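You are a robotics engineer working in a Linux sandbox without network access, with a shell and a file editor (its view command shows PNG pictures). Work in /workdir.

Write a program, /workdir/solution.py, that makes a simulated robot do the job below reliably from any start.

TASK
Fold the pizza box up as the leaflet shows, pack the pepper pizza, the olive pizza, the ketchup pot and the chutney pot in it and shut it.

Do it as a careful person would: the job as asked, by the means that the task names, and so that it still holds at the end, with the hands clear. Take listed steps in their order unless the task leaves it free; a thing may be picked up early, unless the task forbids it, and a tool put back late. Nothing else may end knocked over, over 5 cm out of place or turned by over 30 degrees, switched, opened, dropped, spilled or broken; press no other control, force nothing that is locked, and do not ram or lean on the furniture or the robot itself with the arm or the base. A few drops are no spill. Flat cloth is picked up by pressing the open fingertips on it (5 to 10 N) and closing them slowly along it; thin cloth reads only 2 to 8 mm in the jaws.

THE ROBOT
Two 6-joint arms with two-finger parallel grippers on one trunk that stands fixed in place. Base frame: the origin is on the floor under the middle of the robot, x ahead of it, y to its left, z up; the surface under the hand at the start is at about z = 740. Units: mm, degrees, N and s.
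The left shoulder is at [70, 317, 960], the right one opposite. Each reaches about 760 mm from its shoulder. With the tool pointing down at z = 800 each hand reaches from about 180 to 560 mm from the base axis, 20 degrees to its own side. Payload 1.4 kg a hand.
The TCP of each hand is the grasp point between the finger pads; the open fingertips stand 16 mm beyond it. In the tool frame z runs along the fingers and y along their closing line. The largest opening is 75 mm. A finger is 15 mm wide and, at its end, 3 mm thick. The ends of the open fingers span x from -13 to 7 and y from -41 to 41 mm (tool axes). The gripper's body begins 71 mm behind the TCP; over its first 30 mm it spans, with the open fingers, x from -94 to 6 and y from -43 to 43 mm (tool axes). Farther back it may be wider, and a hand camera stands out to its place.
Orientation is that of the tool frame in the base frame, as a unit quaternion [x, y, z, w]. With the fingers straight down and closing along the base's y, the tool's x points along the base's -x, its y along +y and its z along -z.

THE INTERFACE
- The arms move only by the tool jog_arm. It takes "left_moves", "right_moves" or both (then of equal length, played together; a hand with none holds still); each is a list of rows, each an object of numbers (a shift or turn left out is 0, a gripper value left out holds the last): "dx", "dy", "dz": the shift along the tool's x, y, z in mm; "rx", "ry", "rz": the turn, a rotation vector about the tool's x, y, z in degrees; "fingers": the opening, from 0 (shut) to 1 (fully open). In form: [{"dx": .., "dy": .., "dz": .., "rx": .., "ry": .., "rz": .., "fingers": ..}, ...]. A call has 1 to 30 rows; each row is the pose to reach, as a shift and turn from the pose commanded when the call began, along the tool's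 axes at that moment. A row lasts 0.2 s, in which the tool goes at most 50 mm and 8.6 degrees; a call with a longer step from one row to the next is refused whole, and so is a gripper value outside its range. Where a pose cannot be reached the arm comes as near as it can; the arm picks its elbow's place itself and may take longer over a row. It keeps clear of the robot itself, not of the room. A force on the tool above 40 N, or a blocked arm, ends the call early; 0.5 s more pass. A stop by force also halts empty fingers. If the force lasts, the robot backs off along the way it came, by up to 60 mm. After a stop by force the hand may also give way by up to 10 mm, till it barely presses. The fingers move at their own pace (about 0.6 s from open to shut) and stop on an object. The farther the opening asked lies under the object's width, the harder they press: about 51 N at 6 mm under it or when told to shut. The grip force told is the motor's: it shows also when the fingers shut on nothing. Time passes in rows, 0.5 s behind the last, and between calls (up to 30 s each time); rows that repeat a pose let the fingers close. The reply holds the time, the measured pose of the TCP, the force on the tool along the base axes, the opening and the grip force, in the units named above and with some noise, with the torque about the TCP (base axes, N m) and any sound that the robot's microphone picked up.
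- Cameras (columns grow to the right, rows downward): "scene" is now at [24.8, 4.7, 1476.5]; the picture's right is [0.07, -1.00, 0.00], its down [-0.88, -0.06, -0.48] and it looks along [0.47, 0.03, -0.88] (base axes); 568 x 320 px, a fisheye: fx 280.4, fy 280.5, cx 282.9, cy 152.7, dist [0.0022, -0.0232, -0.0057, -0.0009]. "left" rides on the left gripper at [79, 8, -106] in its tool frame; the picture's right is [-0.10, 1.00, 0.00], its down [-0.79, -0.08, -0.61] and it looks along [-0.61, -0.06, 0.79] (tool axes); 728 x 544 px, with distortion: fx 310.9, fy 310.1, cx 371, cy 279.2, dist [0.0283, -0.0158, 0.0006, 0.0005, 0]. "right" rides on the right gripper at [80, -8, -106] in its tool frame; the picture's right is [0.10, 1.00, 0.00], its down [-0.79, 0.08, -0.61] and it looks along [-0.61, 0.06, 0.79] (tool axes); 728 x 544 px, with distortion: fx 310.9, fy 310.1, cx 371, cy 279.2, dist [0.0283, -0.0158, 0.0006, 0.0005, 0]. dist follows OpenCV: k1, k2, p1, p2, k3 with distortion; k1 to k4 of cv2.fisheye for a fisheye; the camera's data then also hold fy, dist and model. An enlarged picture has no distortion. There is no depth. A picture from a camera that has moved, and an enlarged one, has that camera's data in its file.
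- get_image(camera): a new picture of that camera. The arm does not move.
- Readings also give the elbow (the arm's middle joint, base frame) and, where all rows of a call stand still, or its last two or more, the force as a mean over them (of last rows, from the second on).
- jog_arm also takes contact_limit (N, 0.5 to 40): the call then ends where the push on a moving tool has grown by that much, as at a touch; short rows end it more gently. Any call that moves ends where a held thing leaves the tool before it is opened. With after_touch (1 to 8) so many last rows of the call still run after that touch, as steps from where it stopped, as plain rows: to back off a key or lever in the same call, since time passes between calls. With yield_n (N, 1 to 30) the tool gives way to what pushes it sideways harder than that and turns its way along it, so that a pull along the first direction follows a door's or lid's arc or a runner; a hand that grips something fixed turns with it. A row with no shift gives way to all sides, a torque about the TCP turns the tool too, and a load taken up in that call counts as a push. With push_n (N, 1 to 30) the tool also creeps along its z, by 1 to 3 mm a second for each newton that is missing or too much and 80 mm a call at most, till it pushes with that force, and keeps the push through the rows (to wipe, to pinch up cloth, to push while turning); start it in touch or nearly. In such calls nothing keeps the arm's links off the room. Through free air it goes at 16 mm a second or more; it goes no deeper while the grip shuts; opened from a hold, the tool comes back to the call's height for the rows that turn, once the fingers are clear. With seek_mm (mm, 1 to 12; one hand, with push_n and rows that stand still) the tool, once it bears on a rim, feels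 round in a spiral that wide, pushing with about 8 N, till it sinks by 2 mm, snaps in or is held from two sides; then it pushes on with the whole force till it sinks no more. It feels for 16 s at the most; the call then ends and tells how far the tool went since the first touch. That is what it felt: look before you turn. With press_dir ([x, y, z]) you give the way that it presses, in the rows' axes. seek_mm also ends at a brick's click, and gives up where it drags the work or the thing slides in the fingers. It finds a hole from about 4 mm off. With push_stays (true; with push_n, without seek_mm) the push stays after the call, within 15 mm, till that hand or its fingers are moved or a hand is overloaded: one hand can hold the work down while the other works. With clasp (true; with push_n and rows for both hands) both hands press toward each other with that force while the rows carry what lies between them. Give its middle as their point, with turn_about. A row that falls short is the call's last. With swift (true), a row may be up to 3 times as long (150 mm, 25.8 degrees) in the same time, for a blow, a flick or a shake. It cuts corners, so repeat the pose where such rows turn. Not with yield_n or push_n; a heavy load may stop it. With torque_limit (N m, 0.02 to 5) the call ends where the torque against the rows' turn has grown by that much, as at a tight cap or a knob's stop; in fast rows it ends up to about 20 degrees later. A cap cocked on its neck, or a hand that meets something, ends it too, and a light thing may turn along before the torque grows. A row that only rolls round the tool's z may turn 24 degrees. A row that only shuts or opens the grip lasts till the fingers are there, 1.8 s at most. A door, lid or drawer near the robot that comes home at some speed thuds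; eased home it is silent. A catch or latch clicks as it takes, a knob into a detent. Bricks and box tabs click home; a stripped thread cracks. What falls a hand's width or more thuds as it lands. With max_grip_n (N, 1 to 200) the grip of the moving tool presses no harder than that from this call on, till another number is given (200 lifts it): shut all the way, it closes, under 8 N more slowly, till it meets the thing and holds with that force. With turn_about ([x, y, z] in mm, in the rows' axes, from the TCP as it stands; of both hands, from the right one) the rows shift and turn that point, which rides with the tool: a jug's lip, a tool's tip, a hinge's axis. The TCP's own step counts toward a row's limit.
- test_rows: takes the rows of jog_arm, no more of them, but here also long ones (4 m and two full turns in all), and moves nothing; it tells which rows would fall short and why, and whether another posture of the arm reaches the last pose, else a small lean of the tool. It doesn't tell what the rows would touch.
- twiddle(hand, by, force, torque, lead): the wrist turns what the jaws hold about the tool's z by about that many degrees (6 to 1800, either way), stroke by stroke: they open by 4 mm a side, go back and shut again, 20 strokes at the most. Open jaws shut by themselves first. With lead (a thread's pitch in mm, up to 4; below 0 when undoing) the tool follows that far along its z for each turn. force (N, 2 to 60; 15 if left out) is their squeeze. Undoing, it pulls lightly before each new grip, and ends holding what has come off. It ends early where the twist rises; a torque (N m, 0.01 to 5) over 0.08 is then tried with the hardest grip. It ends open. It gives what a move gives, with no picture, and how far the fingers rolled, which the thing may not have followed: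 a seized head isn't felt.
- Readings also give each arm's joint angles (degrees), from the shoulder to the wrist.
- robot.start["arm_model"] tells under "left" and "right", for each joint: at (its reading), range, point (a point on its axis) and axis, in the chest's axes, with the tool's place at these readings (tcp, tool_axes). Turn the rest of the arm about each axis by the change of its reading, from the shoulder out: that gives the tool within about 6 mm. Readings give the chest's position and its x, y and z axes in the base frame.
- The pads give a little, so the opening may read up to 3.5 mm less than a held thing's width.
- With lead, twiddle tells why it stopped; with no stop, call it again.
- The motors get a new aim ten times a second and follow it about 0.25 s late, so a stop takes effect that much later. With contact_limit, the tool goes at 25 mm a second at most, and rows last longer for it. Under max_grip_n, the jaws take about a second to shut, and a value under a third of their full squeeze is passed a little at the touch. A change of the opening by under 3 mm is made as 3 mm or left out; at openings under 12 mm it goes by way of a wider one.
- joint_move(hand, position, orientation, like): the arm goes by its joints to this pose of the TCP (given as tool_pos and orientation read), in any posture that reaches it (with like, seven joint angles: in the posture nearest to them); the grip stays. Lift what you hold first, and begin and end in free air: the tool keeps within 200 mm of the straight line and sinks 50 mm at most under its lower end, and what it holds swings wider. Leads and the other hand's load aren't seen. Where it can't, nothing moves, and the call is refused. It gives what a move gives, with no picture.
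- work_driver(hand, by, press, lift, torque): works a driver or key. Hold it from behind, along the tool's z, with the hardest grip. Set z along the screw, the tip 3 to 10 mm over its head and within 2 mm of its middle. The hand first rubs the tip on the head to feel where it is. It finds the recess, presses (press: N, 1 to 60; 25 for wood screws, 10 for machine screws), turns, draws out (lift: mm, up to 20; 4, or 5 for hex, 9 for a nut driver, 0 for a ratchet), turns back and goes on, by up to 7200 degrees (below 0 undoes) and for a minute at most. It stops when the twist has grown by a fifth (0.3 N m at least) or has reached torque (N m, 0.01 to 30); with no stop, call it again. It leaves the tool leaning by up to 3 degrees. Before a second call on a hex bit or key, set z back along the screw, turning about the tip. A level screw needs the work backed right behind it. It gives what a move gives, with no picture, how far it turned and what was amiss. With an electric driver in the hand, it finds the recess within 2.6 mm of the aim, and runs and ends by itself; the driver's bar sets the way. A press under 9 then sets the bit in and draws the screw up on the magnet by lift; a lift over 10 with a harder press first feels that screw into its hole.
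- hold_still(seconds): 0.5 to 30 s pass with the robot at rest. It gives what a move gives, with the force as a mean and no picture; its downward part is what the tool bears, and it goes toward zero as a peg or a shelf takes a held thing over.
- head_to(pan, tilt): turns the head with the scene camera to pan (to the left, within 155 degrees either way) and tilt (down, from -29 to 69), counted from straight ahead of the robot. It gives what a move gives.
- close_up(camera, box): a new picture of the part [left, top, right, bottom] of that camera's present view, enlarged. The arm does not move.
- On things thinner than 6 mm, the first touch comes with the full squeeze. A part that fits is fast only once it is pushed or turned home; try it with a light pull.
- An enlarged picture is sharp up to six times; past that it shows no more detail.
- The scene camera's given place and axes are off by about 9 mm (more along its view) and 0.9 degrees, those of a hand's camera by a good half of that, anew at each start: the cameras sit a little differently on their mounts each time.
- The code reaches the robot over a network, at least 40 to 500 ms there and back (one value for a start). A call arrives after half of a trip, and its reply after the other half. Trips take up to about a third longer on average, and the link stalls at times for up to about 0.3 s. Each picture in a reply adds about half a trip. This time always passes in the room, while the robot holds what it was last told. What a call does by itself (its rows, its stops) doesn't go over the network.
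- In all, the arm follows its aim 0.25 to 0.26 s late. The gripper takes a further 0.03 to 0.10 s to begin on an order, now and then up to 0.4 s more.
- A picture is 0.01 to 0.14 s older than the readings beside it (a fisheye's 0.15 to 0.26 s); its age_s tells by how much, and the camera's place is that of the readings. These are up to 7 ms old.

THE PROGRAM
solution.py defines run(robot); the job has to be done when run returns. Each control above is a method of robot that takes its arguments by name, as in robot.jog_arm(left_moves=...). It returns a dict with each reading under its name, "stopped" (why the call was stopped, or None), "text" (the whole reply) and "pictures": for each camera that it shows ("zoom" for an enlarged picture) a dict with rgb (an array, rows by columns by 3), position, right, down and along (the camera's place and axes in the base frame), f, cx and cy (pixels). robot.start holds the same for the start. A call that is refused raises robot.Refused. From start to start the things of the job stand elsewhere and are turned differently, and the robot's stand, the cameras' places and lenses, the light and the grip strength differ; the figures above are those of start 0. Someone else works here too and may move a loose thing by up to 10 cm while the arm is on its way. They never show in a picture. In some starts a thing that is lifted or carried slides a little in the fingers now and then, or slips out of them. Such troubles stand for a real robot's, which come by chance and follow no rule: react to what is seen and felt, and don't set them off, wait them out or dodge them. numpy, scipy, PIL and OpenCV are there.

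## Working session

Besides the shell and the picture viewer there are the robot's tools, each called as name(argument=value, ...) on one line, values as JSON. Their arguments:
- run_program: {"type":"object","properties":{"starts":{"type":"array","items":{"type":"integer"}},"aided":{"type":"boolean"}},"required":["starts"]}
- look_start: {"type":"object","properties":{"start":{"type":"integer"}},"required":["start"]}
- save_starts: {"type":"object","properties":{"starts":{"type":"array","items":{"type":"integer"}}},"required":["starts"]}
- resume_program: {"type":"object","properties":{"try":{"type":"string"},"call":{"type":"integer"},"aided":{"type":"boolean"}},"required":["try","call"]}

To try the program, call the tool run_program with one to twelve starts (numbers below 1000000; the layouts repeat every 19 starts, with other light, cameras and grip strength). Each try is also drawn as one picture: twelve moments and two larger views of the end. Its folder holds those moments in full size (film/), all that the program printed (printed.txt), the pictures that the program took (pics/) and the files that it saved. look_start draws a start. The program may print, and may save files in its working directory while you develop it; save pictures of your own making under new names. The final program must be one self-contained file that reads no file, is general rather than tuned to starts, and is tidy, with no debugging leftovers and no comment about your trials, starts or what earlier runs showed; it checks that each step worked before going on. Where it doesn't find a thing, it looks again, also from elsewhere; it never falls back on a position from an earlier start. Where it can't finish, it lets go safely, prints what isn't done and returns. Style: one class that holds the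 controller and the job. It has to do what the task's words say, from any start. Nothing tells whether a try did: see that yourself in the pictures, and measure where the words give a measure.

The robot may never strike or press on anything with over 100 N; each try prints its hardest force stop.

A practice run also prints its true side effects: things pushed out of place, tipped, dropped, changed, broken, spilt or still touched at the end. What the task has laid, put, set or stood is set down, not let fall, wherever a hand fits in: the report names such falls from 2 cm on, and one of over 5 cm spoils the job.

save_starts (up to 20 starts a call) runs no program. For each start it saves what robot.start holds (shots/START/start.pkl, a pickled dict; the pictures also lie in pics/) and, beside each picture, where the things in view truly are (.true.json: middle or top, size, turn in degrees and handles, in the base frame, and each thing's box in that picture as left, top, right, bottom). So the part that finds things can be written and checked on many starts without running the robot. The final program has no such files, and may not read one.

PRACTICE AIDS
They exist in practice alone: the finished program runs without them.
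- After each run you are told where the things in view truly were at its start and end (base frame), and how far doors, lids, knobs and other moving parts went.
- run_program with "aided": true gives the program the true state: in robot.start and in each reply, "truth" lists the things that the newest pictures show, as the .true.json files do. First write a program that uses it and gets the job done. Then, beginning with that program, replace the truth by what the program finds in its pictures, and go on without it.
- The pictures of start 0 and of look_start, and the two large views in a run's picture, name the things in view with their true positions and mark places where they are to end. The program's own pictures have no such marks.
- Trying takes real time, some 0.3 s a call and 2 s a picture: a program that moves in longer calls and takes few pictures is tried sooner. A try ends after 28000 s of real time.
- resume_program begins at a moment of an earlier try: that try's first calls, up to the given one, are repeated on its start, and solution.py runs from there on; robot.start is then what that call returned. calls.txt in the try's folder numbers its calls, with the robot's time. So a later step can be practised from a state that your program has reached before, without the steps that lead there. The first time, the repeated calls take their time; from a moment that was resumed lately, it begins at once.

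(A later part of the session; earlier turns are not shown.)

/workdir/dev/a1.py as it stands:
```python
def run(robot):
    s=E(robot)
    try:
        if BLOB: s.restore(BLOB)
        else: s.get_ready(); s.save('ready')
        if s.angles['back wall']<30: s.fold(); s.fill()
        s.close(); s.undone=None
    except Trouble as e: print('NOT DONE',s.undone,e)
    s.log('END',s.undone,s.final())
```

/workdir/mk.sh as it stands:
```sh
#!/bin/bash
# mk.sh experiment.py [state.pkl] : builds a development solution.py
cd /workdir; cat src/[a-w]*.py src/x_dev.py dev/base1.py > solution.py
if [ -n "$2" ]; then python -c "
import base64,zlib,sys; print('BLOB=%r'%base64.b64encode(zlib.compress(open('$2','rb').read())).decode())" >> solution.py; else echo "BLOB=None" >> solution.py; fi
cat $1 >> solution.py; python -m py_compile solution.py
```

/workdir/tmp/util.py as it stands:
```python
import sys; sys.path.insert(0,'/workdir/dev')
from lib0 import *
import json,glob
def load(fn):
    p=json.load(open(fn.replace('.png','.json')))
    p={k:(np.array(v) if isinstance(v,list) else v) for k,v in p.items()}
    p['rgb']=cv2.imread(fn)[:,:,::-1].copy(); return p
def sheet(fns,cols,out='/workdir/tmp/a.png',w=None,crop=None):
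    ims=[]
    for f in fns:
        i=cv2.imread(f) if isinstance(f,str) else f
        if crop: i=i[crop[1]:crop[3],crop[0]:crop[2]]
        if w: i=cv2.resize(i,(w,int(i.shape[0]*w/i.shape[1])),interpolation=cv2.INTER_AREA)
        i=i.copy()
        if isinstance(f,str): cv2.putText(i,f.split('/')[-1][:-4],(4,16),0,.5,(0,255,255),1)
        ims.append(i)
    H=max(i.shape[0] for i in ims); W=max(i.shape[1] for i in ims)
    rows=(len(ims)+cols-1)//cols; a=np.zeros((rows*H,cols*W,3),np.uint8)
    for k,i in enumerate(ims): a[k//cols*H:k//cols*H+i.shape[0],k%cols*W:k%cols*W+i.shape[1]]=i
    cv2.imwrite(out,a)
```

```bash
cd /workdir; cat src/h_pack.py src/i_shut.py
```

```text
    # ---------------------------------------------------------------- packing

    @staticmethod
    def relative(pose, frame):
        """A pose on the table (x, y, turn), seen from another."""
        return np.r_[(pose[:2] - frame[:2]) @ about(2, frame[2])[:2, :2], pose[2] - frame[2]]

    @staticmethod
    def absolute(pose, frame):
        return np.r_[frame[:2] + about(2, frame[2])[:2, :2] @ pose[:2], frame[2] + pose[2]]

    def loose_things(self):
        """The things that aren't in the box."""
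        return [name for name, pose in self.things.items() if name == 'tray' or abs(self.relative(pose, self.box)[:2]).max() > 90]

    def grasp_options(self, name):
        """Ways to hold a pizza or a pot, in its own frame."""
        middle, depth, opening, step = (18, 7, 70, 180) if name.endswith('pizza') else (29, 12, 66, 30)
        options = []
        for roll, lean in itertools.product(range(0, 360, step), range(-30, 31, 10)):
            axes = about(2, roll) @ self.tool_axes(Y, 0, lean)
            place = middle * Z + axes @ vec(2, 0, depth)
            options.append(self.option(axes, [place + 70 * Z, place], opening, cost=(lean / 35) ** 2, spot=place, lean=lean))
        return options

    def rim_options(self):
        """Ways to hold the tray by its rim, in its own frame."""
        spots = [(sign * 73, y, -sign * X) for sign in (1, -1) for y in (-115, -37, 61)]
        spots += [(x, sign * 148, -sign * Y) for sign in (1, -1) for x in (-45, 0, 45)]
        things = {name: self.relative(pose, self.things['tray']) for name, pose in self.things.items()}
        balls, options = self.hand_balls(26), []
        for (x, y, inward), back, lean, flip in itertools.product(spots, (0, 18), (-32, -16, 0, 16, 32), (1, -1)):
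            place, axes = vec(x, y, 6 + abs(lean) / 12), self.tool_axes(inward, back, lean, flip)
            middles = place + (balls[:, :3] - TIP * Z) @ axes.T + TABLE * Z
            room = (self.things_distance(middles, ['tray'], things) - balls[:, 3]).min()
            if room > 0:
                cost = (lean / 60) ** 2 + back / 40 + self.tightness(room, 0, 10) / 3
                options.append(self.option(axes, [place + 55 * Z, place], 26, cost=cost, spot=place))
        return options

    def tray_outline(self, trays):
        x, y = np.meshgrid(np.linspace(-75, 75, 5), np.linspace(-150, 150, 9))
        origin, frame = self.box_frame(trays)
        return origin[..., None, :] + np.c_[x.ravel(), y.ravel(), np.full(x.size, 2)] @ np.swapaxes(frame, -1, -2)

    def plan_packing(self, names):
        """Where the box and the tray have to stand for one hand to reach both."""
        tray = self.things['tray']
        steps = np.arange(-240, 241, 30.0)
        moves = np.array(list(itertools.product(steps, steps, (-25, 0, 25))))
        moves = moves[np.argsort(np.hypot(moves[:, 0], moves[:, 1]) + abs(moves[:, 2]))[:500]]
        for share in (1, 0.6, 0.3):
            outline = self.tray_outline(tray + share * moves)
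            room = np.minimum(self.room_distance(outline), self.table_room(outline) + 30).min(-1)
            moves = moves[room >= min(room[0] - 2 + 10 * share, 12)]
        boxes, fares = self.placements()
        slots = [self.option(about(2, roll) @ self.tool_axes(Y, 0, lean), [(*place, z) for place in PLACES.values() for z in (12, 90)], 70, cost=(lean / 35) ** 2)
                 for roll in (0, 180) for lean in (-10, 0, 10)]
        rims, plans = self.rim_options(), []
        for hand in HANDS:
            tray_cost = moves.any(1) * 2.5 + np.hypot(moves[:, 0], moves[:, 1]) / 120 + abs(moves[:, 2]) / 50
            for name in names:
                pose = self.relative(self.things[name], tray)
                carried = (abs(pose[:2]) < [75, 150]).all()
                poses = np.array([self.absolute(pose, tray + carried * move) for move in moves])
                tray_cost = tray_cost + self.rate(hand, self.grasp_options(name)[::1 if name.endswith('pizza') else 2], poses, ())[0].min(1)
            rim_cost, q = self.rate(hand, rims, tray + moves, ())
            rim_cost = np.where(abs(q[:, :, 1, 5] - q[0, :, 1, 5]) < 90, np.maximum(rim_cost, rim_cost[0]), np.inf)
            tray_cost[1:] += rim_cost[1:].min(1)
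            box_cost = self.rate(hand, slots, boxes)[0].min(1) + fares
            chosen = np.argsort(box_cost)[:150]
            origin, frame = self.box_frame(boxes[chosen])
            for m in np.argsort(tray_cost)[:40]:
                outline = self.tray_outline(tray + vec(0.5, 1)[:, None] * moves[m]).reshape(-1, 3)
                room = self.card_distance((outline - origin[:, None]) @ frame, self.angles).min(1) if m else np.full(len(chosen), 99)
                total = tray_cost[m] + box_cost[chosen] + self.tightness(room, 12, 35)
                plans.append((total.min(), boxes[chosen[total.argmin()]], tray + moves[m]))
        return min(plans, key=lambda plan: plan[0])

    def draw_tray(self, goal):
        """Slides the tray by its rim."""
        start, options, plans = self.things['tray'], self.rim_options(), []
        for hand in HANDS:
            cost, q = self.rate(hand, options, np.linspace(start, goal, 3), ())
            cost = cost + self.snugness(hand, q, 26, self.things)
            cost = np.where(np.ptp(q[:, :, 1, 5], axis=0) < 90, cost.max(0), np.inf)
            plans.append((cost.min(), dict(options[cost.argmin()], hand=hand)))
        cost, way = min(plans, key=lambda plan: plan[0])
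        if not np.isfinite(cost):
            raise Trouble('no hand can move the tray')
        self.note('tray', cost, way)
        hand, place = way['hand'], way['spot']

        def hold(tray, opening, height=0.0):
            return self.stroke(dict(way, frame=tray), place + height * Z, opening=opening)

        self.park(OTHER[hand])
        self.travel(hand, hold(start, 26, 55), rest=2)
        start = self.sight(hand, 'tray')
        self.settle(hand, hold(start, 26, 18))
        self.settle(hand, hold(start, 26), 6)
        self.move({hand: [hold(start, 0)]}, rest=6, max_grip_n=40)
        self.st('rim', hand)
        held = self.reading[hand + '_grip_width'] > 0.8
        if held:
            self.move({hand: [hold(tray, 0, 1) for tray in np.linspace(start, goal, 16)]}, 8, rest=2)
            for name, pose in self.things.items():
                if (abs(self.relative(pose, start)[:2]) < [75, 150]).all():
                    self.things[name] = self.absolute(self.relative(pose, start), goal)
            self.things['tray'] = goal
        end = goal if held else start
        self.move({hand: [hold(end, 18, 1)] * 3 + [hold(end, 18, 55)]}, 15)

    def sight(self, hand, name):
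        """The pose of the tray, a pizza or a pot as the hand over it sees it."""
        view, known = self.picture(hand), self.things[name]
        pose, _ = self.find_tray(view, known, 20) if name == 'tray' else self.find_thing(view, name, known, 25)
        return np.r_[pose[:2], known[2] + (not name.endswith('pot')) * ((pose[2] - known[2] + 90) % 180 - 90)]

    def snugness(self, hand, q, opening, skip):
        """The cost of how near the hand comes to the card and to other things."""
        middles, radii = self.arm_balls(hand, q, opening)
        distance = np.minimum(self.things_distance(middles, skip), self.card_distance(self.in_box(middles), self.angles, ['base']))
        return self.tightness((distance - radii).min((-1, -2)), -1, 8) / 2

    def plan_carry(self, name):
        """The grasp for a thing, and its pose in the box."""
        options = self.grasp_options(name)
        turns = (0, 180) if name.endswith('pizza') else range(0, 360, 30)
        poses = np.array([self.things[name]] + [self.absolute(vec(*PLACES[name], angle), self.box) for angle in turns])
        plans = []
        for hand in HANDS:
            cost, q = self.rate(hand, options, poses, ())
            cost[0] += self.snugness(hand, q[0], options[0]['opening'], [name, 'tray'])
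            cost[1:] += self.snugness(hand, q[1:], options[0]['opening'] - 10, [name])
            total = cost[0] + cost[1:] + abs(q[1:, :, 0, 5] - q[0, :, 0, 5]) / 300
            slot, best = np.unravel_index(total.argmin(), total.shape)
            plans.append((total[slot, best], dict(options[best], hand=hand), poses[1 + slot]))
        return min(plans, key=lambda plan: plan[0])

    def carry(self, name, way, goal):
        """Puts a thing into the box. Tells whether the hand kept it all the way."""
        hand, place, start = way['hand'], way['spot'], self.things[name]
        width = SIZES[name.split()[-1]][1]

        def hold(pose, opening, height=0.0):
            return self.stroke(dict(way, frame=pose), place + height * Z, opening=opening)

        def holding():
            return width - 15 < self.reading[hand + '_grip_width'] < width + 8

        self.park(OTHER[hand])
        self.travel(hand, hold(start, way['opening'], 70), rest=2)
        start = self.sight(hand, name)
        self.settle(hand, hold(start, way['opening'], 30))
        self.settle(hand, hold(start, way['opening']), 8)
        self.move({hand: [hold(start, 0)]}, rest=12, max_grip_n=3 if name.endswith('pizza') else 6)
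        self.st('grasp', hand)
        if not holding():
            self.move({hand: [hold(start, way['opening'])] * 3 + [hold(start, way['opening'], 70)]})
            return False
        ends = hold(start, 0, 68), hold(goal, 0, 68)
        between = np.linspace(*ends, 12)
        position, axes, _ = self.chain(hand, between[:, :6])
        level = axes[0] @ np.eye(3)
        rows = []
        for tcp, tool in zip(np.linspace(position[0], position[-1], 12), axes):
            swing = np.degrees(np.arctan2(np.cross(level[:, 1], tool[:, 1])[2], level[:, 1] @ tool[:, 1]))
            rows.append(np.r_[self.solve(hand, tcp, about(2, swing) @ level), 0])
        kept = self.move({hand: rows}, 16, holding=True) and holding()
        if kept:
            self.peek(hand)
            self.settle(hand, hold(goal, 0, 40))
            kept = self.move({hand: [hold(goal, 0, -1)]}, 5, rest=2, holding=True) and holding()
        self.st('set', hand)
        here = np.r_[self.aimed_joints(hand), width + 10]
        self.move({hand: [here] * 4})
        self.anchor(hand)
        position, axes = self.pose(hand)
        self.move({hand: [np.r_[self.solve(hand, position + height * Z, axes), width + 10] for height in (15, 40, 70)]}, 15)
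        if kept:
            self.things[name] = goal
        return kept

    # ---------------------------------------------------------------- shutting

    def lid_pose(self, way, wall, lid, reach):
        """The place of the shut fingertips and the tool's axes that push the lid so far from its crease."""
        swing = wall + lid
        back = np.interp(swing, [0, 60, 100, 130], [way['back'], 46, 46, 38])
        axes = self.tool_axes(-Y, back, way['lean'], way['flip'])
        on_face, corner = (self.on_panel('lid', (way['x'], 146.7 + s, -2), back_wall=wall, lid=lid) for s in (reach, 184))
        if swing < 62:
            return corner + (184 - reach) * self.tool_axes(-Y, back - 14)[:, 2], axes
        return on_face, axes

    def shut_options(self):
        """Ways to lift the lid by its far edge, to push the back wall upright and the lid down."""
        path = [(0, 0, 184), (5, 35, 160), (6, 72, 125), (0, 78, 3), (90, 40, 3)]
        options = []
        for x, lean, flip, back in itertools.product((-30, 0, 30), range(-36, 37, 12), (1, -1), (44, 34, 24)):
            way = dict(x=x, lean=lean, flip=flip, back=back)
            places, axes = zip(*[self.lid_pose(way, *stage) for stage in path])
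            options.append(self.option(np.array([axes[0], *axes]), [places[0] + vec(0, 15, 70), *places], 0,
                                       cost=(lean / 45) ** 2 + abs(x) / 100 + (44 - back) / 30, foot=places[0], **way))
        return options

    def wall_options(self):
        """Ways to hold the front wall."""
        return [self.option(self.tool_axes(Y, 0, lean, flip), [(x, -93.2, 95), (x, -93.2, 20)], 34, cost=(lean / 45) ** 2 + abs(x) / 100,
                            spot=vec(x, -93.2, 20), lean=lean, flip=flip)
                for x, lean, flip in itertools.product((-30, 0, 30), range(-36, 37, 12), (1, -1))]

    def hold_wall(self, hold):
        hand, place = hold['hand'], hold['spot']
        self.settle(hand, self.stroke(hold, place + 44 * Z))
        self.settle(hand, self.stroke(hold, place), 10)
        self.move({hand: [self.stroke(hold, place, opening=0)]}, rest=5, max_grip_n=60)
        self.st('wall held', hand)

    def brace(self, hold, place, force):
        return self.stroke(hold, place, force * Y, 0, self.tool_axes(Y, -force / 3, hold['lean'], hold['flip']))

    def raise_lid(self, way, hold):
        hand = way['hand']

        def push(wall, lid, reach, shift=(0, 0, 0), force=(0, 0, 0)):
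            place, axes = self.lid_pose(way, wall, lid, reach)
            return self.stroke(way, place + shift, force, axes=axes)

        def go(tag, start, end, count=6, step=12, **more):
            self.move({hand: [push(*stage, **more) for stage in np.linspace(start, end, count)[1:]]}, step)
            self.show(tag, hand)

        self.settle(hand, push(0, 0, 184, (0, 14, 14)))
        held = self.felt(hold)
        self.move({hand: [push(0, 0, 184, (0, 10, 2)), push(0, 0, 184, (0, 7, -3))]}, 4)
        self.show('table', hand)
        self.move({hand: [push(0, 0, 184, (0, 0, -1), (0, -force, -3)) for force in (0, 3, 6, 9)],
                   hold['hand']: [self.brace(hold, held, force) for force in (0, 2, 4, 6)]}, 4)
        self.show('corner', hand)
        go('4', (0, 0, 182), (1, 3, 181), 4, 4, force=(0, -7, 0))
        self.move({hold['hand']: [self.brace(hold, held, 3)], hand: [push(*stage, force=(0, -3, 1)) for stage in np.linspace((1, 3, 181), (4, 12, 170), 5)]}, 8)
        self.show('16', hand)
        go('40', (4, 12, 170), (5, 35, 160))
        go('60', (5, 35, 160), (6, 54, 145))
        go('75', (6, 56, 145), (5, 70, 110))
        go('low', (5, 70, 110), (0, 72, 30), 4)
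        self.settle(hand, push(0, 78, 3, (0, 9, 5)), 8)
        self.move({hand: [push(0, 78, 3, (0, 7, -3)), push(0, 78, 3, (0, -1, -3))]}, 4)
        self.show('crease', hand)
        self.snap((0, 90, 60), 70)
        self.push_wall(way, hold, held)

    def push_wall(self, way, hold, held):
        hand = way['hand']
        shift = (self.felt(way) - self.lid_pose(way, 0, 78, 2)[0]) * [0, 1, 0]

        def push(wall, inward, lift):
            c, s = cos_sin(wall)
            place = vec(way['x'], 96.6 + 53.5 * c + 1.5 * s, 1.5 + (53.5 - 4 * s) * s)
            return self.stroke(way, place + shift, vec(0, -inward * c - lift * s, lift * c - inward * s), axes=self.lid_pose(way, wall, 40, 0)[1])

        self.move({hand: [push(0, force, 0) for force in (4, 8, 11)], hold['hand']: [self.brace(hold, held, force) for force in (4, 8, 11)]}, 5)
        self.show('pushed', hand)
        for part in np.array_split(np.linspace(0, 54, 18), 3):
            self.move({hand: [push(wall, 11 - wall / 14, min(2 + wall / 3, 6)) for wall in part]}, 5)
            self.show(f'wall {part[-1]:.0f}', hand)
        self.move({hand: [push(wall, 7 - (wall - 54) / 9, 6) for wall in np.linspace(57, 88, 10)]}, 5)
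        self.show('wall 90', hand)
        self.call('hold_still', seconds=10)
        self.move({hand: [push(wall, 0, 0) for wall in (75, 60, 45)] + [self.stroke(way, vec(way['x'], 200, 40) + shift, axes=self.lid_pose(way, 45, 0, 0)[1])],
                   hold['hand']: [self.stroke(hold, held, opening=0)]}, 8)
        self.move({hold['hand']: [self.stroke(hold, held + height * Z) for height in (0, 0, 0, 75)]}, 10, max_grip_n=200)
        self.show('off', hand)

    def lid_angles(self, swing):
        """How the back wall and the lid share a swing, pushed from where they rest."""
        wall, lid = self.angles['back wall'], self.angles['lid']
        wall = np.interp(swing, [min(wall + lid, 140), 143, 153], [min(wall, 85), 85, 90])
        return {'back wall': wall, 'lid': swing - wall}

    def on_lid(self, x, swing, reach=126.0):
        return self.on_panel('lid', (x, 146.7 + reach, -1), **self.lid_angles(swing))

    def tuck_options(self):
        """Ways to lower the lid with one finger and to tuck its flap in with the other."""
        rest, options = self.angles['back wall'] + self.angles['lid'], []
        for x, lean, flip in itertools.product((-25, 0, 25), range(-30, 31, 10), (1, -1)):
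            start, low = self.on_lid(x, rest - 12), self.on_lid(x, 160)
            axes = [self.tool_axes(-Y, back, lean, flip) for back in (34, 34, 32, -14, 12)]
            options.append(self.option(axes, [start + vec(0, 30, 40), start, low, self.on_lid(x, 172, 110), self.on_lid(x, 180, 112)], OPEN, -flip,
                                       (lean / 35) ** 2 + abs(x) / 60, x=x, lean=lean, flip=flip))
        return options

    def post_options(self):
        """Ways to stand the shut fingers on the table, against the back wall."""
        return [self.option(self.tool_axes(-Y, 17, lean, flip), [(0, 135, 80), (0, 107, 0)], 0, cost=(lean / 40) ** 2,
                            spot=vec(0, 107, 0), foot=vec(0, 107, 0), lean=lean, flip=flip)
                for lean, flip in itertools.product(range(-30, 31, 10), (1, -1))]

    def shut_lid(self, way, post):
        hand, x, flare = way['hand'], way['x'], self.angles['flap']
        rest = self.angles['back wall'] + self.angles['lid']

        def tool(back):
            return self.tool_axes(-Y, back, way['lean'], way['flip'])

        def lower(swing, back=33, opening=0.0, reach=126.0, shift=(0, 0, 0), down=0.0):
            return self.stroke(way, self.on_lid(x, swing, reach) + shift, -down * Z, opening, tool(back))

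        def tuck(swing, flap, back, force):
            place = self.on_panel('flap', (x, 329.5 + 28, 0), flap=flap, **self.lid_angles(swing))
            return self.stroke(dict(way, finger=way['flip']), place, force * Y, OPEN, tool(back))

        def go(tag, rows, step):
            self.move({hand: rows}, step)
            self.show(tag, hand, way['finger']); self.st('   outer', hand, -way['finger'])

        self.travel(hand, lower(rest - 12, shift=(0, 30, 40)), rest=2)
        self.peek(hand)
        self.settle(hand, lower(rest - 12))
        go('120', [lower(swing) for swing in np.linspace(rest - 12, 120, 6)], 12)
        go('145', [lower(swing, down=1) for swing in np.linspace(120, 145, 5)], 10)
        go('160', [lower(swing, down=1.5) for swing in np.linspace(145, 160, 4)], 8)
        self.snap((0, -30, 70), 60)
        go('open', [lower(160, 33, opening) for opening in (15, 30, 45, 60, OPEN)] + [lower(160, back, OPEN) for back in (25, 15, 5, 0)], 8)
        self.angles.update(self.lid_angles(160))
        self.peek(hand)
        spot = post['spot'] + x * X
        self.travel(post['hand'], self.stroke(post, spot + vec(0, 28, 80)))
        self.peek(post['hand'])
        self.settle(post['hand'], self.stroke(post, spot + vec(0, 14, 14)))
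        self.press(dict(post, spot=spot))
        self.snap((0, -30, 70), 60)
        go('half', [tuck(*stage) for stage in np.linspace((161, flare, -1, 0), (162, 85, -4, 5), 5)], 6)
        go('in', [tuck(*stage) for stage in np.linspace((162, 85, -4, 5), (163, 110, -8, 10), 5)], 6)
        self.snap((0, -60, 70), 50)
        go('down', [tuck(*stage) for stage in np.linspace((163, 110, -8, 10), (172, 106, -14, 10), 6)], 5)
        go('eased', [tuck(*stage) for stage in np.linspace((172, 106, -14, 10), (171, 80, -10, 0), 4)], 6)
        self.snap((0, -60, 60), 50)
        go('rolled', [lower(172, back, OPEN, 118, down=2) for back in (-4, 4, 12)], 6)
        go('home', [lower(swing, 12, OPEN, 118, down=down) for swing, down in ((175, 4), (178, 6), (180, 8))], 4)
        go('let go', [lower(180, 12, OPEN, 118, (0, 0, height)) for height in (0, 15, 70)], 12)
        self.let_up(post)
```

```bash
cd /workdir; cat src/j_job.py src/x_dev.py; cat tmp/fake.py
```

```text
    # ---------------------------------------------------------------- keeping track

    def set_box(self, pose):
        """Notes a new place of the box, and of what is in it."""
        packed = {name: self.relative(place, self.box) for name, place in self.things.items() if name not in self.loose_things()}
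        self.box = pose[:3]
        self.things.update({name: self.absolute(place, self.box) for name, place in packed.items()})

    def expect(self, doubt, **angles):
        """Notes at what angles a stroke should have left some creases, and how unsure that is."""
        for key, angle in angles.items():
            self.angles[key.replace('_', ' ')], self.doubts[key.replace('_', ' ')] = angle, doubt

    def look(self):
        """Parks the arms and sees where the box stands and how far it is folded."""
        self.park(*HANDS)
        points = self.in_room(self.shape_points(self.angles))
        view = self.picture('scene', np.vstack([points + shift for shift in (vec(45, 45, 0), vec(-45, -45, 0), vec(45, -45, 50))]))
        pose, self.angles, _ = self.fit_box(view, self.doubts)
        self.set_box(pose)
        self.doubts = {name: min(doubt, 3) for name, doubt in self.doubts.items()}

    def glance(self, way):
        """Sees the box from the hand that is about to work on it."""
        pose, angles, _ = self.fit_box(self.picture(way['hand']), self.doubts)
        self.angles.update({name: angles[name] for name, doubt in self.doubts.items() if doubt > 3})
        self.set_box(pose)
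        way['frame'] = pose

    def look_at_things(self):
        """Finds the tray, the pizzas and the pots."""
        def around(pose, reach):
            return self.picture('scene', self.grid(pose, reach, reach, 20).reshape(-1, 3))

        tray = self.things['tray']
        view = around(tray, 220)
        pose, _ = self.find_tray(view, tray, 120)
        self.things['tray'] = np.r_[pose[:2], tray[2] + (pose[2] - tray[2] + 90) % 180 - 90]
        views = [(view, pose, 190), (around(self.box, 150), self.box, 130)]
        for name in PLACES:
            found = [self.find_thing(view, name, middle, reach) for view, middle, reach in views]
            self.things[name] = max(found, key=lambda fit: fit[1])[0]

    # ---------------------------------------------------------------- the job

    def arrange(self, works, holds=None, shapes=()):
        """Chooses hands and postures for a step. Slides the box first where that makes the step easier."""
        for attempt in range(4):
            cost, _, way, hold = self.choose(works, holds, self.box[None], np.zeros(1))
            if any(self.box_room(self.box, shape) < 4 for shape in shapes):
                cost = np.inf
            if cost < 1.5 + attempt or attempt == 3:
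                break
            least, place, _, _ = self.choose(works, holds, *self.placements(*shapes))
            self.note('place', cost, least, place)
            if least >= cost - 0.2 or abs(place - self.box).max() < 1:
                break
            self.slide(place)
            self.look()
        if way is None:
            raise Trouble('no hand can get at it')
        self.note('plan', cost, way, hold)
        return way, hold

    def approach(self, way):
        """Brings a hand over its work and looks from there."""
        place = way['tcp'][0] + way['axes'][0] @ vec(0, way['finger'] * way['opening'] / 2, TIP)
        self.travel(way['hand'], self.stroke(way, place), rest=2)
        self.glance(way)

    def let_go(self):
        """Opens the hands a little and lifts them straight off their work."""
        for hand in HANDS:
            if abs(self.aimed_joints(hand) - PARKED).max() > 8:
                self.trim[hand], (position, axes) = np.zeros(6), self.pose(hand)
                opening = min(self.reading[hand + '_grip_width'] + 14, OPEN)
                for heights in ((0,), (0, 0, 0), (15, 40, 70)):
                    points = [np.r_[self.solve(hand, position + height * Z, axes), opening] for height in heights]
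                    self.play({hand: self.rows_through(hand, points, 20)}, max_grip_n=200)
                    self.anchor(hand)

    def persist(self, what, done, step, *arguments, tries=4):
        """Takes a step, looks, and takes it again till it has worked."""
        self.undone = what
        for _ in range(tries):
            if done():
                return
            try:
                step(*arguments)
            except Trouble as trouble:
                print(f'{what}: {trouble}')
                self.let_go()
            self.look()
            self.checkpoint(what)
        if not done():
            raise Trouble('it does not work out')

    def bent(self, name):
        return self.angles[name] + (self.angles['wall top'] if name == 'inner wall' else 0)

    def bend(self, name):
        """Overbends a panel, stroke by stroke, till it stays up."""
        most, enough = BENDS[name.split()[-1]]
        way, _ = self.arrange(self.straddle_options(name))
        self.approach(way)
        for _ in range(6):
            if self.bent(name) >= enough:
                break
            rest = self.straddle(way, self.bent(name), most + 6 * (self.bent(name) > enough - 12))
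            if name == 'inner wall':
                self.expect(25, wall_top=rest - self.angles[name])
            else:
                self.expect(25, **{name: rest})
            self.glance(way)
        self.move({way['hand']: [self.stroke(way, self.felt(way) + 45 * Z, axes=way['axes'][2])]}, 20)

    def turn_ear(self, ear):
        spots = [(x, y, 0) for x in (-55, 0, 55) for y in (-55, 0, 60)]
        way, hold = self.arrange(self.ear_options(ear), self.hold_options(spots, self.angles))
        self.approach(hold)
        self.press(hold)
        self.doubts[ear] = max(self.doubts[ear], 8)
        self.approach(way)
        self.fold_ear(way, ear)
        self.let_up(hold)

    def roll_front(self):
        spots = [(x, y, 0) for x in (-55, 0, 55) for y in (20, 45, 70)]
        way, hold = self.arrange(self.front_options(), self.hold_options(spots, self.angles))
        self.approach(hold)
        self.press(hold)
        self.approach(way)
        if self.angles['front wall'] < 15:
            self.lift_front(way)
            self.expect(12, front_wall=19, wall_top=self.angles['wall top'])
            self.glance(way)
        self.expect(25, front_wall=self.angles['front wall'], wall_top=self.angles['wall top'], inner_wall=self.angles['inner wall'])
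        self.locked = self.lock_front(way)
        if self.locked:
            self.expect(0, front_wall=90, wall_top=84, inner_wall=96, left_front_ear=90, right_front_ear=90, left_side=90, right_side=90)
        else:
            self.expect(25, front_wall=50, wall_top=80, inner_wall=30)
        self.let_up(hold)

    def is_packed(self, name):
        x, y, angle = self.relative(self.things[name], self.box) - [*PLACES[name], 0]
        return abs(x) < 8 and abs(y) < 12 and (name.endswith('pot') or abs((angle + 90) % 180 - 90) < 12)

    def pack(self, name):
        """Puts a thing into the box, after bringing the box and the tray within one hand's reach."""
        for attempt in range(3):
            cost, way, goal = self.plan_carry(name)
            if cost < 1.5 + attempt or attempt == 2:
                break
            least, box, tray = self.plan_packing([other for other in PLACES if not self.is_packed(other)])
            self.note('packing', cost, least, box, tray)
            if not np.isfinite(least) or abs(np.r_[box - self.box, tray - self.things['tray']]).max() < 1:
                break
            if abs(box - self.box).max() > 1:
                self.slide(box)
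                self.look()
            if abs(tray - self.things['tray']).max() > 1:
                self.home = self.things['tray'] if self.home is None else self.home
                self.draw_tray(tray)
            self.look()
            self.look_at_things()
        if not np.isfinite(cost):
            raise Trouble('no hand can get at it')
        self.note('plan', cost, way)
        self.carry(name, way, goal)

    def tray_is_home(self):
        return self.home is None or (abs(self.things['tray'] - self.home) < [20, 20, 12]).all()

    def raise_back(self):
        shapes = [{**self.angles, 'lid': angle} for angle in (15, 30, 50, 75)]
        way, hold = self.arrange(self.shut_options(), self.wall_options(), shapes)
        self.approach(hold)
        self.hold_wall(hold)
        self.approach(way)
        self.raise_lid(way, hold)
        self.expect(20, back_wall=47, lid=36)

    def shut(self):
        way, post = self.arrange(self.tuck_options(), self.post_options())
        self.shut_lid(way, post)
        self.expect(10, back_wall=88)
        self.expect(30, lid=90, flap=85)

    def get_ready(self):
        for hand in HANDS:
            q = self.aimed_joints(hand)
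            self.move({hand: [np.r_[q[0], PARKED[1:5], q[5], OPEN], np.r_[PARKED, OPEN]]}, 45)
        self.call('head_to', pan=-8, tilt=62)
        self.call('hold_still', seconds=0.5)
        self.calibrate()
        self.look_at_things()

    def fold(self):
        def bend(name):
            self.persist(f'fold the {name}', lambda: self.bent(name) > BENDS[name.split()[-1]][1] - 6, self.bend, name)

        def ears(end):
            for ear in (f'left {end} ear', f'right {end} ear'):
                self.persist(f'turn in the {ear}', lambda: self.angles[ear] > 72, self.turn_ear, ear)

        def cost(name):
            return self.choose(self.straddle_options(name), None, self.box[None], np.zeros(1))[0]

        if not self.locked:
            for name in sorted(('left side', 'right side'), key=cost):
                bend(name)
            ears('front')
            bend('inner wall')
            self.persist('lock the front wall', lambda: self.locked, self.roll_front)
        ears('back')
        for name in ('flap', 'left wing', 'right wing'):
            bend(name)

    def fill(self):
        def seen(test, *arguments):
            self.look_at_things()
            return test(*arguments)

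        for name in PLACES:
            self.persist(f'pack the {name}', lambda: seen(self.is_packed, name), self.pack, name)
        self.persist('put the tray back', lambda: seen(self.tray_is_home), self.draw_tray, self.home)

    def close(self):
        self.persist('raise the back wall', lambda: self.angles['back wall'] > 30, self.raise_back)
        self.persist('shut the lid', lambda: self.angles['back wall'] + self.angles['lid'] > 172, self.shut)

import pickle, time, base64, zlib
np.set_printoptions(precision=1, suppress=True, linewidth=220)
SHORT={'lid flap':'flap','left lid wing':'left wing','right lid wing':'right wing'}
KNOWN={'mean force','time_s','tool_pos','orientation','contact_force','wrist_torque','grip_width','gripper_force','joint angles','elbow','chest position','chest axes','head pan, tilt','stopped','text','pictures','truth','arm_model'}
class Dev(PizzaBoxJob):
    def __init__(s, robot):
        s.T={}; s.calls=0; s.out=open('log.txt','w'); s.rec=[]; s.truth(robot.start); super().__init__(robot)
    def truth(s,r):
        for t in r.get('truth',[]) or []: s.T[t['name']]=t
        s.seen=[t['name'] for t in r.get('truth',[]) or []]; s.fresh=[SHORT.get(n[10:],n[10:]) for n in s.seen]
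    def call(s,control,**kw):
        r=super().call(control,**kw); s.calls+=1; s.truth(r)
        if r.get('stopped'): s.log('STOPPED',r['stopped'])
        for k in r:
            if 'joints allow' not in k and k not in KNOWN and k.replace('left_','').replace('right_','') not in KNOWN and control not in('get_image','close_up'): s.log('KEY',control,k,str(r[k])[:150])
        return r
    def log(s,*a): print(f'[{s.calls} {s.reading["time_s"]:.0f}s]',*a,file=s.out,flush=True)
    def tang(s): return {SHORT.get(n[10:],n[10:]):t['now'] for n,t in s.T.items() if 'now' in t and n.startswith('pizza box')}
    def tbox(s): b=s.T['pizza box']; return vec(*b['centre'][:2],b['yaw'])
    def state(s): return ' '.join(f"{''.join(w[0] for w in n.split()).upper()}={a:.0f}" for n,a in s.tang().items() if abs(a-s.__dict__.setdefault('shown',{}).get(n,0))>1.5 and not s.shown.__setitem__(n,a))+f" box{s.tbox()}"+(f" tilt{s.T['pizza box']['tilt']}" if s.T['pizza box']['tilt'] else '')
    def st(s,tag,h,finger=0):
        fr=s.box_frame()[1]; s.log(tag,h[0],'tip',s.in_box(s.fingertip(h,finger)),'F',s.force(h)@fr,'lag',(s.aimed_joints(h)-s.joints(h))[3:],'w',s.reading[h+'_grip_width'],'g',s.reading[h+'_gripper_force'],s.state())
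    def snap(s,P=(0,0,20),n=62):
        u=np.clip(s.project(s.placed(s.overview),s.in_room([P]))[0][0],[n,n],[568-n,320-n]); s.call('close_up',camera='scene',box=[int(x) for x in(u[0]-n,u[1]-n,u[0]+n,u[1]+n)]); s.log('snap')
    def keep(s):
        s.rec.append((s.calls,s.tbox(),s.tang(),{h:s.joints(h) for h in HANDS},dict(s.opening))); pickle.dump(s.rec,open('rec.pkl','wb'))
    def save(s,tag):
        d={k:v for k,v in s.__dict__.items() if k not in('robot','out','rim','reading','rec','picture')}; d['reading']={k:v for k,v in s.reading.items() if k not in('pictures','text','truth','arm_model')}
        pickle.dump(d,open(f'state_{tag}.pkl','wb')); s.log('SAVED',tag,'call',s.calls)
    def restore(s,blob):
        d=pickle.loads(zlib.decompress(base64.b64decode(blob))); s.__dict__.update(d); s.adrift={h:True for h in HANDS}
    def route(s,h,goal,opening):
        t=time.process_time()
        try: return super().route(h,goal,opening)
        finally:
            if time.process_time()-t>1.5: s.log('route cpu',h,round(time.process_time()-t,1),s.clearance(h,np.array([s.aimed_joints(h),goal]),opening),s.aimed_joints(h),goal)
    def trace(s,h,l,e): pass
    def final(s): s.shown={}; return s.state()
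    def settle(s,h,goal,*a):
        super().settle(h,goal,*a); e=s.pose(h)[0]-s.chain(h,goal[:6])[0]
        if np.linalg.norm(e)>3: s.log('UNSETTLED',h,e@s.box_frame()[1],'q',s.joints(h),'lack',goal[:6]-s.joints(h),'trim',s.trim[h],'F',s.force(h))
    def show(s,*a): s.st(*a)
"""kinematic stand-in for the robot: catches code errors and planning failures. Layouts with survey pictures only."""
import sys,pickle,json,numpy as np,importlib.util,os,glob
from util import load
from scipy.spatial.transform import Rotation as Rot
sp=importlib.util.spec_from_file_location('sol','/workdir/solution.py'); sol=importlib.util.module_from_spec(sp); sp.loader.exec_module(sol)
class Fake:
    Refused=Exception
    def __init__(s,st):
        s.d=[d for d in sorted(glob.glob('/workdir/runs/06[4-9]_start*')) if int(d.split('start')[1])%19==st][0]
        s.start=pickle.load(open(f'/workdir/shots/{st}/start.pkl','rb')); s.start['truth']=json.load(open(f'/workdir/shots/{st}/pics/000_scene.true.json'))['things']
        s.r={k:v for k,v in s.start.items() if k not in('pictures','truth')}; s.r['stopped']=None
        s.p={h:(np.array(s.r[h+'_tool_pos']),Rot.from_quat(s.r[h+'_orientation']).as_matrix()) for h in('left','right')}
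    def jog_arm(s,left_moves=None,right_moves=None,**kw):
        s.g=kw.get('max_grip_n',getattr(s,'g',0)); s.r=dict(s.r); s.r['heard']='click' if kw.get('max_grip_n')==4 else ''
        for h,m in(('left',left_moves),('right',right_moves)):
            if not m: continue
            assert len(m)<=30; p0,R0=s.p[h]; lp,lR=p0,R0
            for r in m:
                p=p0+R0@[r['dx'],r['dy'],r['dz']]; R=R0@Rot.from_rotvec([r['rx'],r['ry'],r['rz']],degrees=True).as_matrix()
                assert np.linalg.norm(p-lp)<50 and np.degrees(Rot.from_matrix(lR.T@R).magnitude())<8.6; lp,lR=p,R
            s.p[h]=p,R; s.r[h+'_tool_pos']=p.tolist(); s.r[h+'_orientation']=Rot.from_matrix(R).as_quat().tolist(); s.r[h+'_grip_width']=m[-1]['fingers']*75 or (48 if s.g in(3,6) else 2.5); n=len(m)
        s.r['time_s']+=.7+.2*n; return s.r
    def get_image(s,camera): return {'pictures':dict(s.start['pictures'],scene=load(sorted(glob.glob(s.d+'/pics/*_scene.png'))[1]))}
    def close_up(s,**k): return {'pictures':{'zoom':load(s.d+'/pics/014_zoom.png' if '064' in s.d else sorted(glob.glob(s.d+'/pics/*_zoom.png'))[0])}}
    def joint_move(s,hand,position,orientation,**k): s.p[hand]=np.array(position),Rot.from_quat(orientation).as_matrix(); return s.r
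    def head_to(s,**k): return s.r
    def hold_still(s,**k): return s.r
def cal(s):
    f=s.find_blank(); s.box=s.tbox(); s.box[2]%=360; o,a=s.box_frame(); s.mounts['scene']=np.r_[o+a@f[1]-f[0]['given'][0],sol.turn_vector(a@f[2]@f[0]['given'][1].T)]; s.survey(); s.zero=(s.box,s.box)
    for n in sol.PLACES: s.things[n]=s.mapped(n)
if __name__=='__main__':
    sol.E.calibrate=cal; sol.E.save=lambda s,t:0; sol.E.st=lambda *a:0
    for st in sys.argv[1:]:
        os.makedirs(f'/workdir/tmp/fk/{st}',exist_ok=True); os.chdir(f'/workdir/tmp/fk/{st}')
        f=Fake(int(st))
        if sol.BLOB:
            import zlib,base64; d=pickle.loads(zlib.decompress(base64.b64decode(sol.BLOB))); f.r=dict(d['reading']); f.p=dict(d['aim'])
        print('==',st,flush=True); sol.run(f); os.system("grep -c '] slide' log.txt | tr '\\n' ' '; grep '] plan' log.txt | sed -E 's/.*plan [a-z ]+ ([0-9.inf]+) ([lr]).*/\\1\\2/' | tr '\\n' ' '; grep -o 'cpu [0-9]*$' log.txt | tail -1; tail -1 log.txt | cut -c1-60")
```

```bash
cd /workdir; ./mk.sh dev/a1.py; cd tmp; (timeout 550 python fake.py 0 1 2 3 4 5 > f1.txt 2>&1 &) ; timeout 550 python fake.py 6 7 9 10 11 > f2.txt 2>&1; sleep 25; cat f1.txt f2.txt
```

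```text
== 0
5 0.92l 0.12r 0.29l 2.02l 2.94l 0.0r 0.59l 2.11r 1.34r 0.59r 0.0r 0.05r 0.22r cpu 31
[507 800s] END pack the pepper pizza  box[ 340.  123. -179.]
pack the pepper pizza: no hand can get at it
pack the pepper pizza: no hand can get at it
pack the pepper pizza: no hand can get at it
pack the pepper pizza: no hand can get at it
NOT DONE pack the pepper pizza it does not work out
== 1
4 0.0r 1.01r 0.25l 0.58l 0.11r 0.84l 1.67r 5.09r 2.31r 2.32r 0.0r 0.0r 0.0r 0.32l 0.25l 0.69l 0.69l 0.0r cpu 58
[580 945s] END shut the lid  box[ 336. -200.  153.]
shut the lid: no hand can get at it
shut the lid: no hand can get at it
shut the lid: no hand can get at it
shut the lid: no hand can get at it
NOT DONE shut the lid it does not work out
== 2
6 0.46r 0.47r 3.67r 0.98l 0.35r 0.8l 0.65r 2.32r 0.6r 0.0r 0.0r 0.11r 0.27r 0.19r 0.03r 0.18r 0.36r cpu 75
[601 1017s] END shut the lid  box[ 480. -288.  166.]
shut the lid: no hand can get at it
shut the lid: no hand can get at it
shut the lid: no hand can get at it
shut the lid: no hand can get at it
NOT DONE shut the lid it does not work out
== 3
2 0.0r 0.0r 2.18r 4.94r 0.48l 0.0r 0.85l 1.4r 2.12r 0.74l cpu 87
[331 556s] END fold the flap  box[327. -98. 120.]
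fold the flap: no hand can get at it
fold the flap: no hand can get at it
fold the flap: no hand can get at it
fold the flap: no hand can get at it
NOT DONE fold the flap it does not work out
== 4
1 0.0r 0.11r 1.9r cpu 91
[120 183s] END turn in the left front ear  box[ 283. -137.  
turn in the left front ear: no hand can get at it
turn in the left front ear: no hand can get at it
turn in the left front ear: no hand can get at it
NOT DONE turn in the left front ear it does not work out
== 5
8 0.0r 0.0r 1.6l 0.77l 0.0l 2.08l 1.41r 0.92r 0.64l 0.13r 0.0r 1.04r 0.69l 0.68l 0.2l 1.5l 0.53r 4.91l cpu 116
[649 1077s] END None  box[396. -22. 149.]
== 6
5 0.0r 0.03r 3.47r 0.58l 0.0r 0.81l 0.65r 2.64r 3.43r 0.0r 0.0r 0.04r 0.74r 0.12r 0.7r 0.45r 0.07r cpu 22
[592 991s] END shut the lid  box[ 341. -292.  178.]
shut the lid: no hand can get at it
shut the lid: no hand can get at it
shut the lid: no hand can get at it
shut the lid: no hand can get at it
NOT DONE shut the lid it does not work out
== 7
7 0.0r 0.0r 0.16l 0.3l 0.0r 0.63l 0.97r 2.07r 0.58r 0.0r 0.0r 0.11r 1.41r 0.21r 0.62r 0.21r 0.14r cpu 52
[613 1029s] END shut the lid  box[ 432. -180.  141.]
shut the lid: no hand can get at it
shut the lid: no hand can get at it
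shut the lid: no hand can get at it
shut the lid: no hand can get at it
NOT DONE shut the lid it does not work out
== 9
9 0.0r 0.11r 1.89r 2.43r 0.48l 0.11l 1.9l 1.4r 0.92r 0.64l 1.91r 0.01r 0.89r 2.27l 0.29l 0.11l 0.01l 2.89r 4.81l cpu 73
[686 1162s] END None  box[ 303. -124.  148.]
== 10
6 0.0r 0.03r 2.85r 2.31l 0.52l 0.0r 0.63l 1.82r 0.89r 2.45r 4.62r 0.0r 0.0r 0.15r 0.96r 0.3r 0.19r 0.45r 1.22r cpu 98
[654 1085s] END shut the lid  box[ 283. -199.  177.]
shut the lid: no hand can get at it
shut the lid: no hand can get at it
shut the lid: no hand can get at it
shut the lid: no hand can get at it
NOT DONE shut the lid it does not work out
== 11
4 0.0r 0.47r 2.14r 0.92r 0.48l 0.11l 1.76l 1.4r 0.92r 1.28l 1.66r 0.0r cpu 112
[442 705s] END fold the right wing  box[323. -77. 136.]
fold the right wing: no hand can get at it
fold the right wing: no hand can get at it
fold the right wing: no hand can get at it
fold the right wing: no hand can get at it
NOT DONE fold the right wing it does not work out
```

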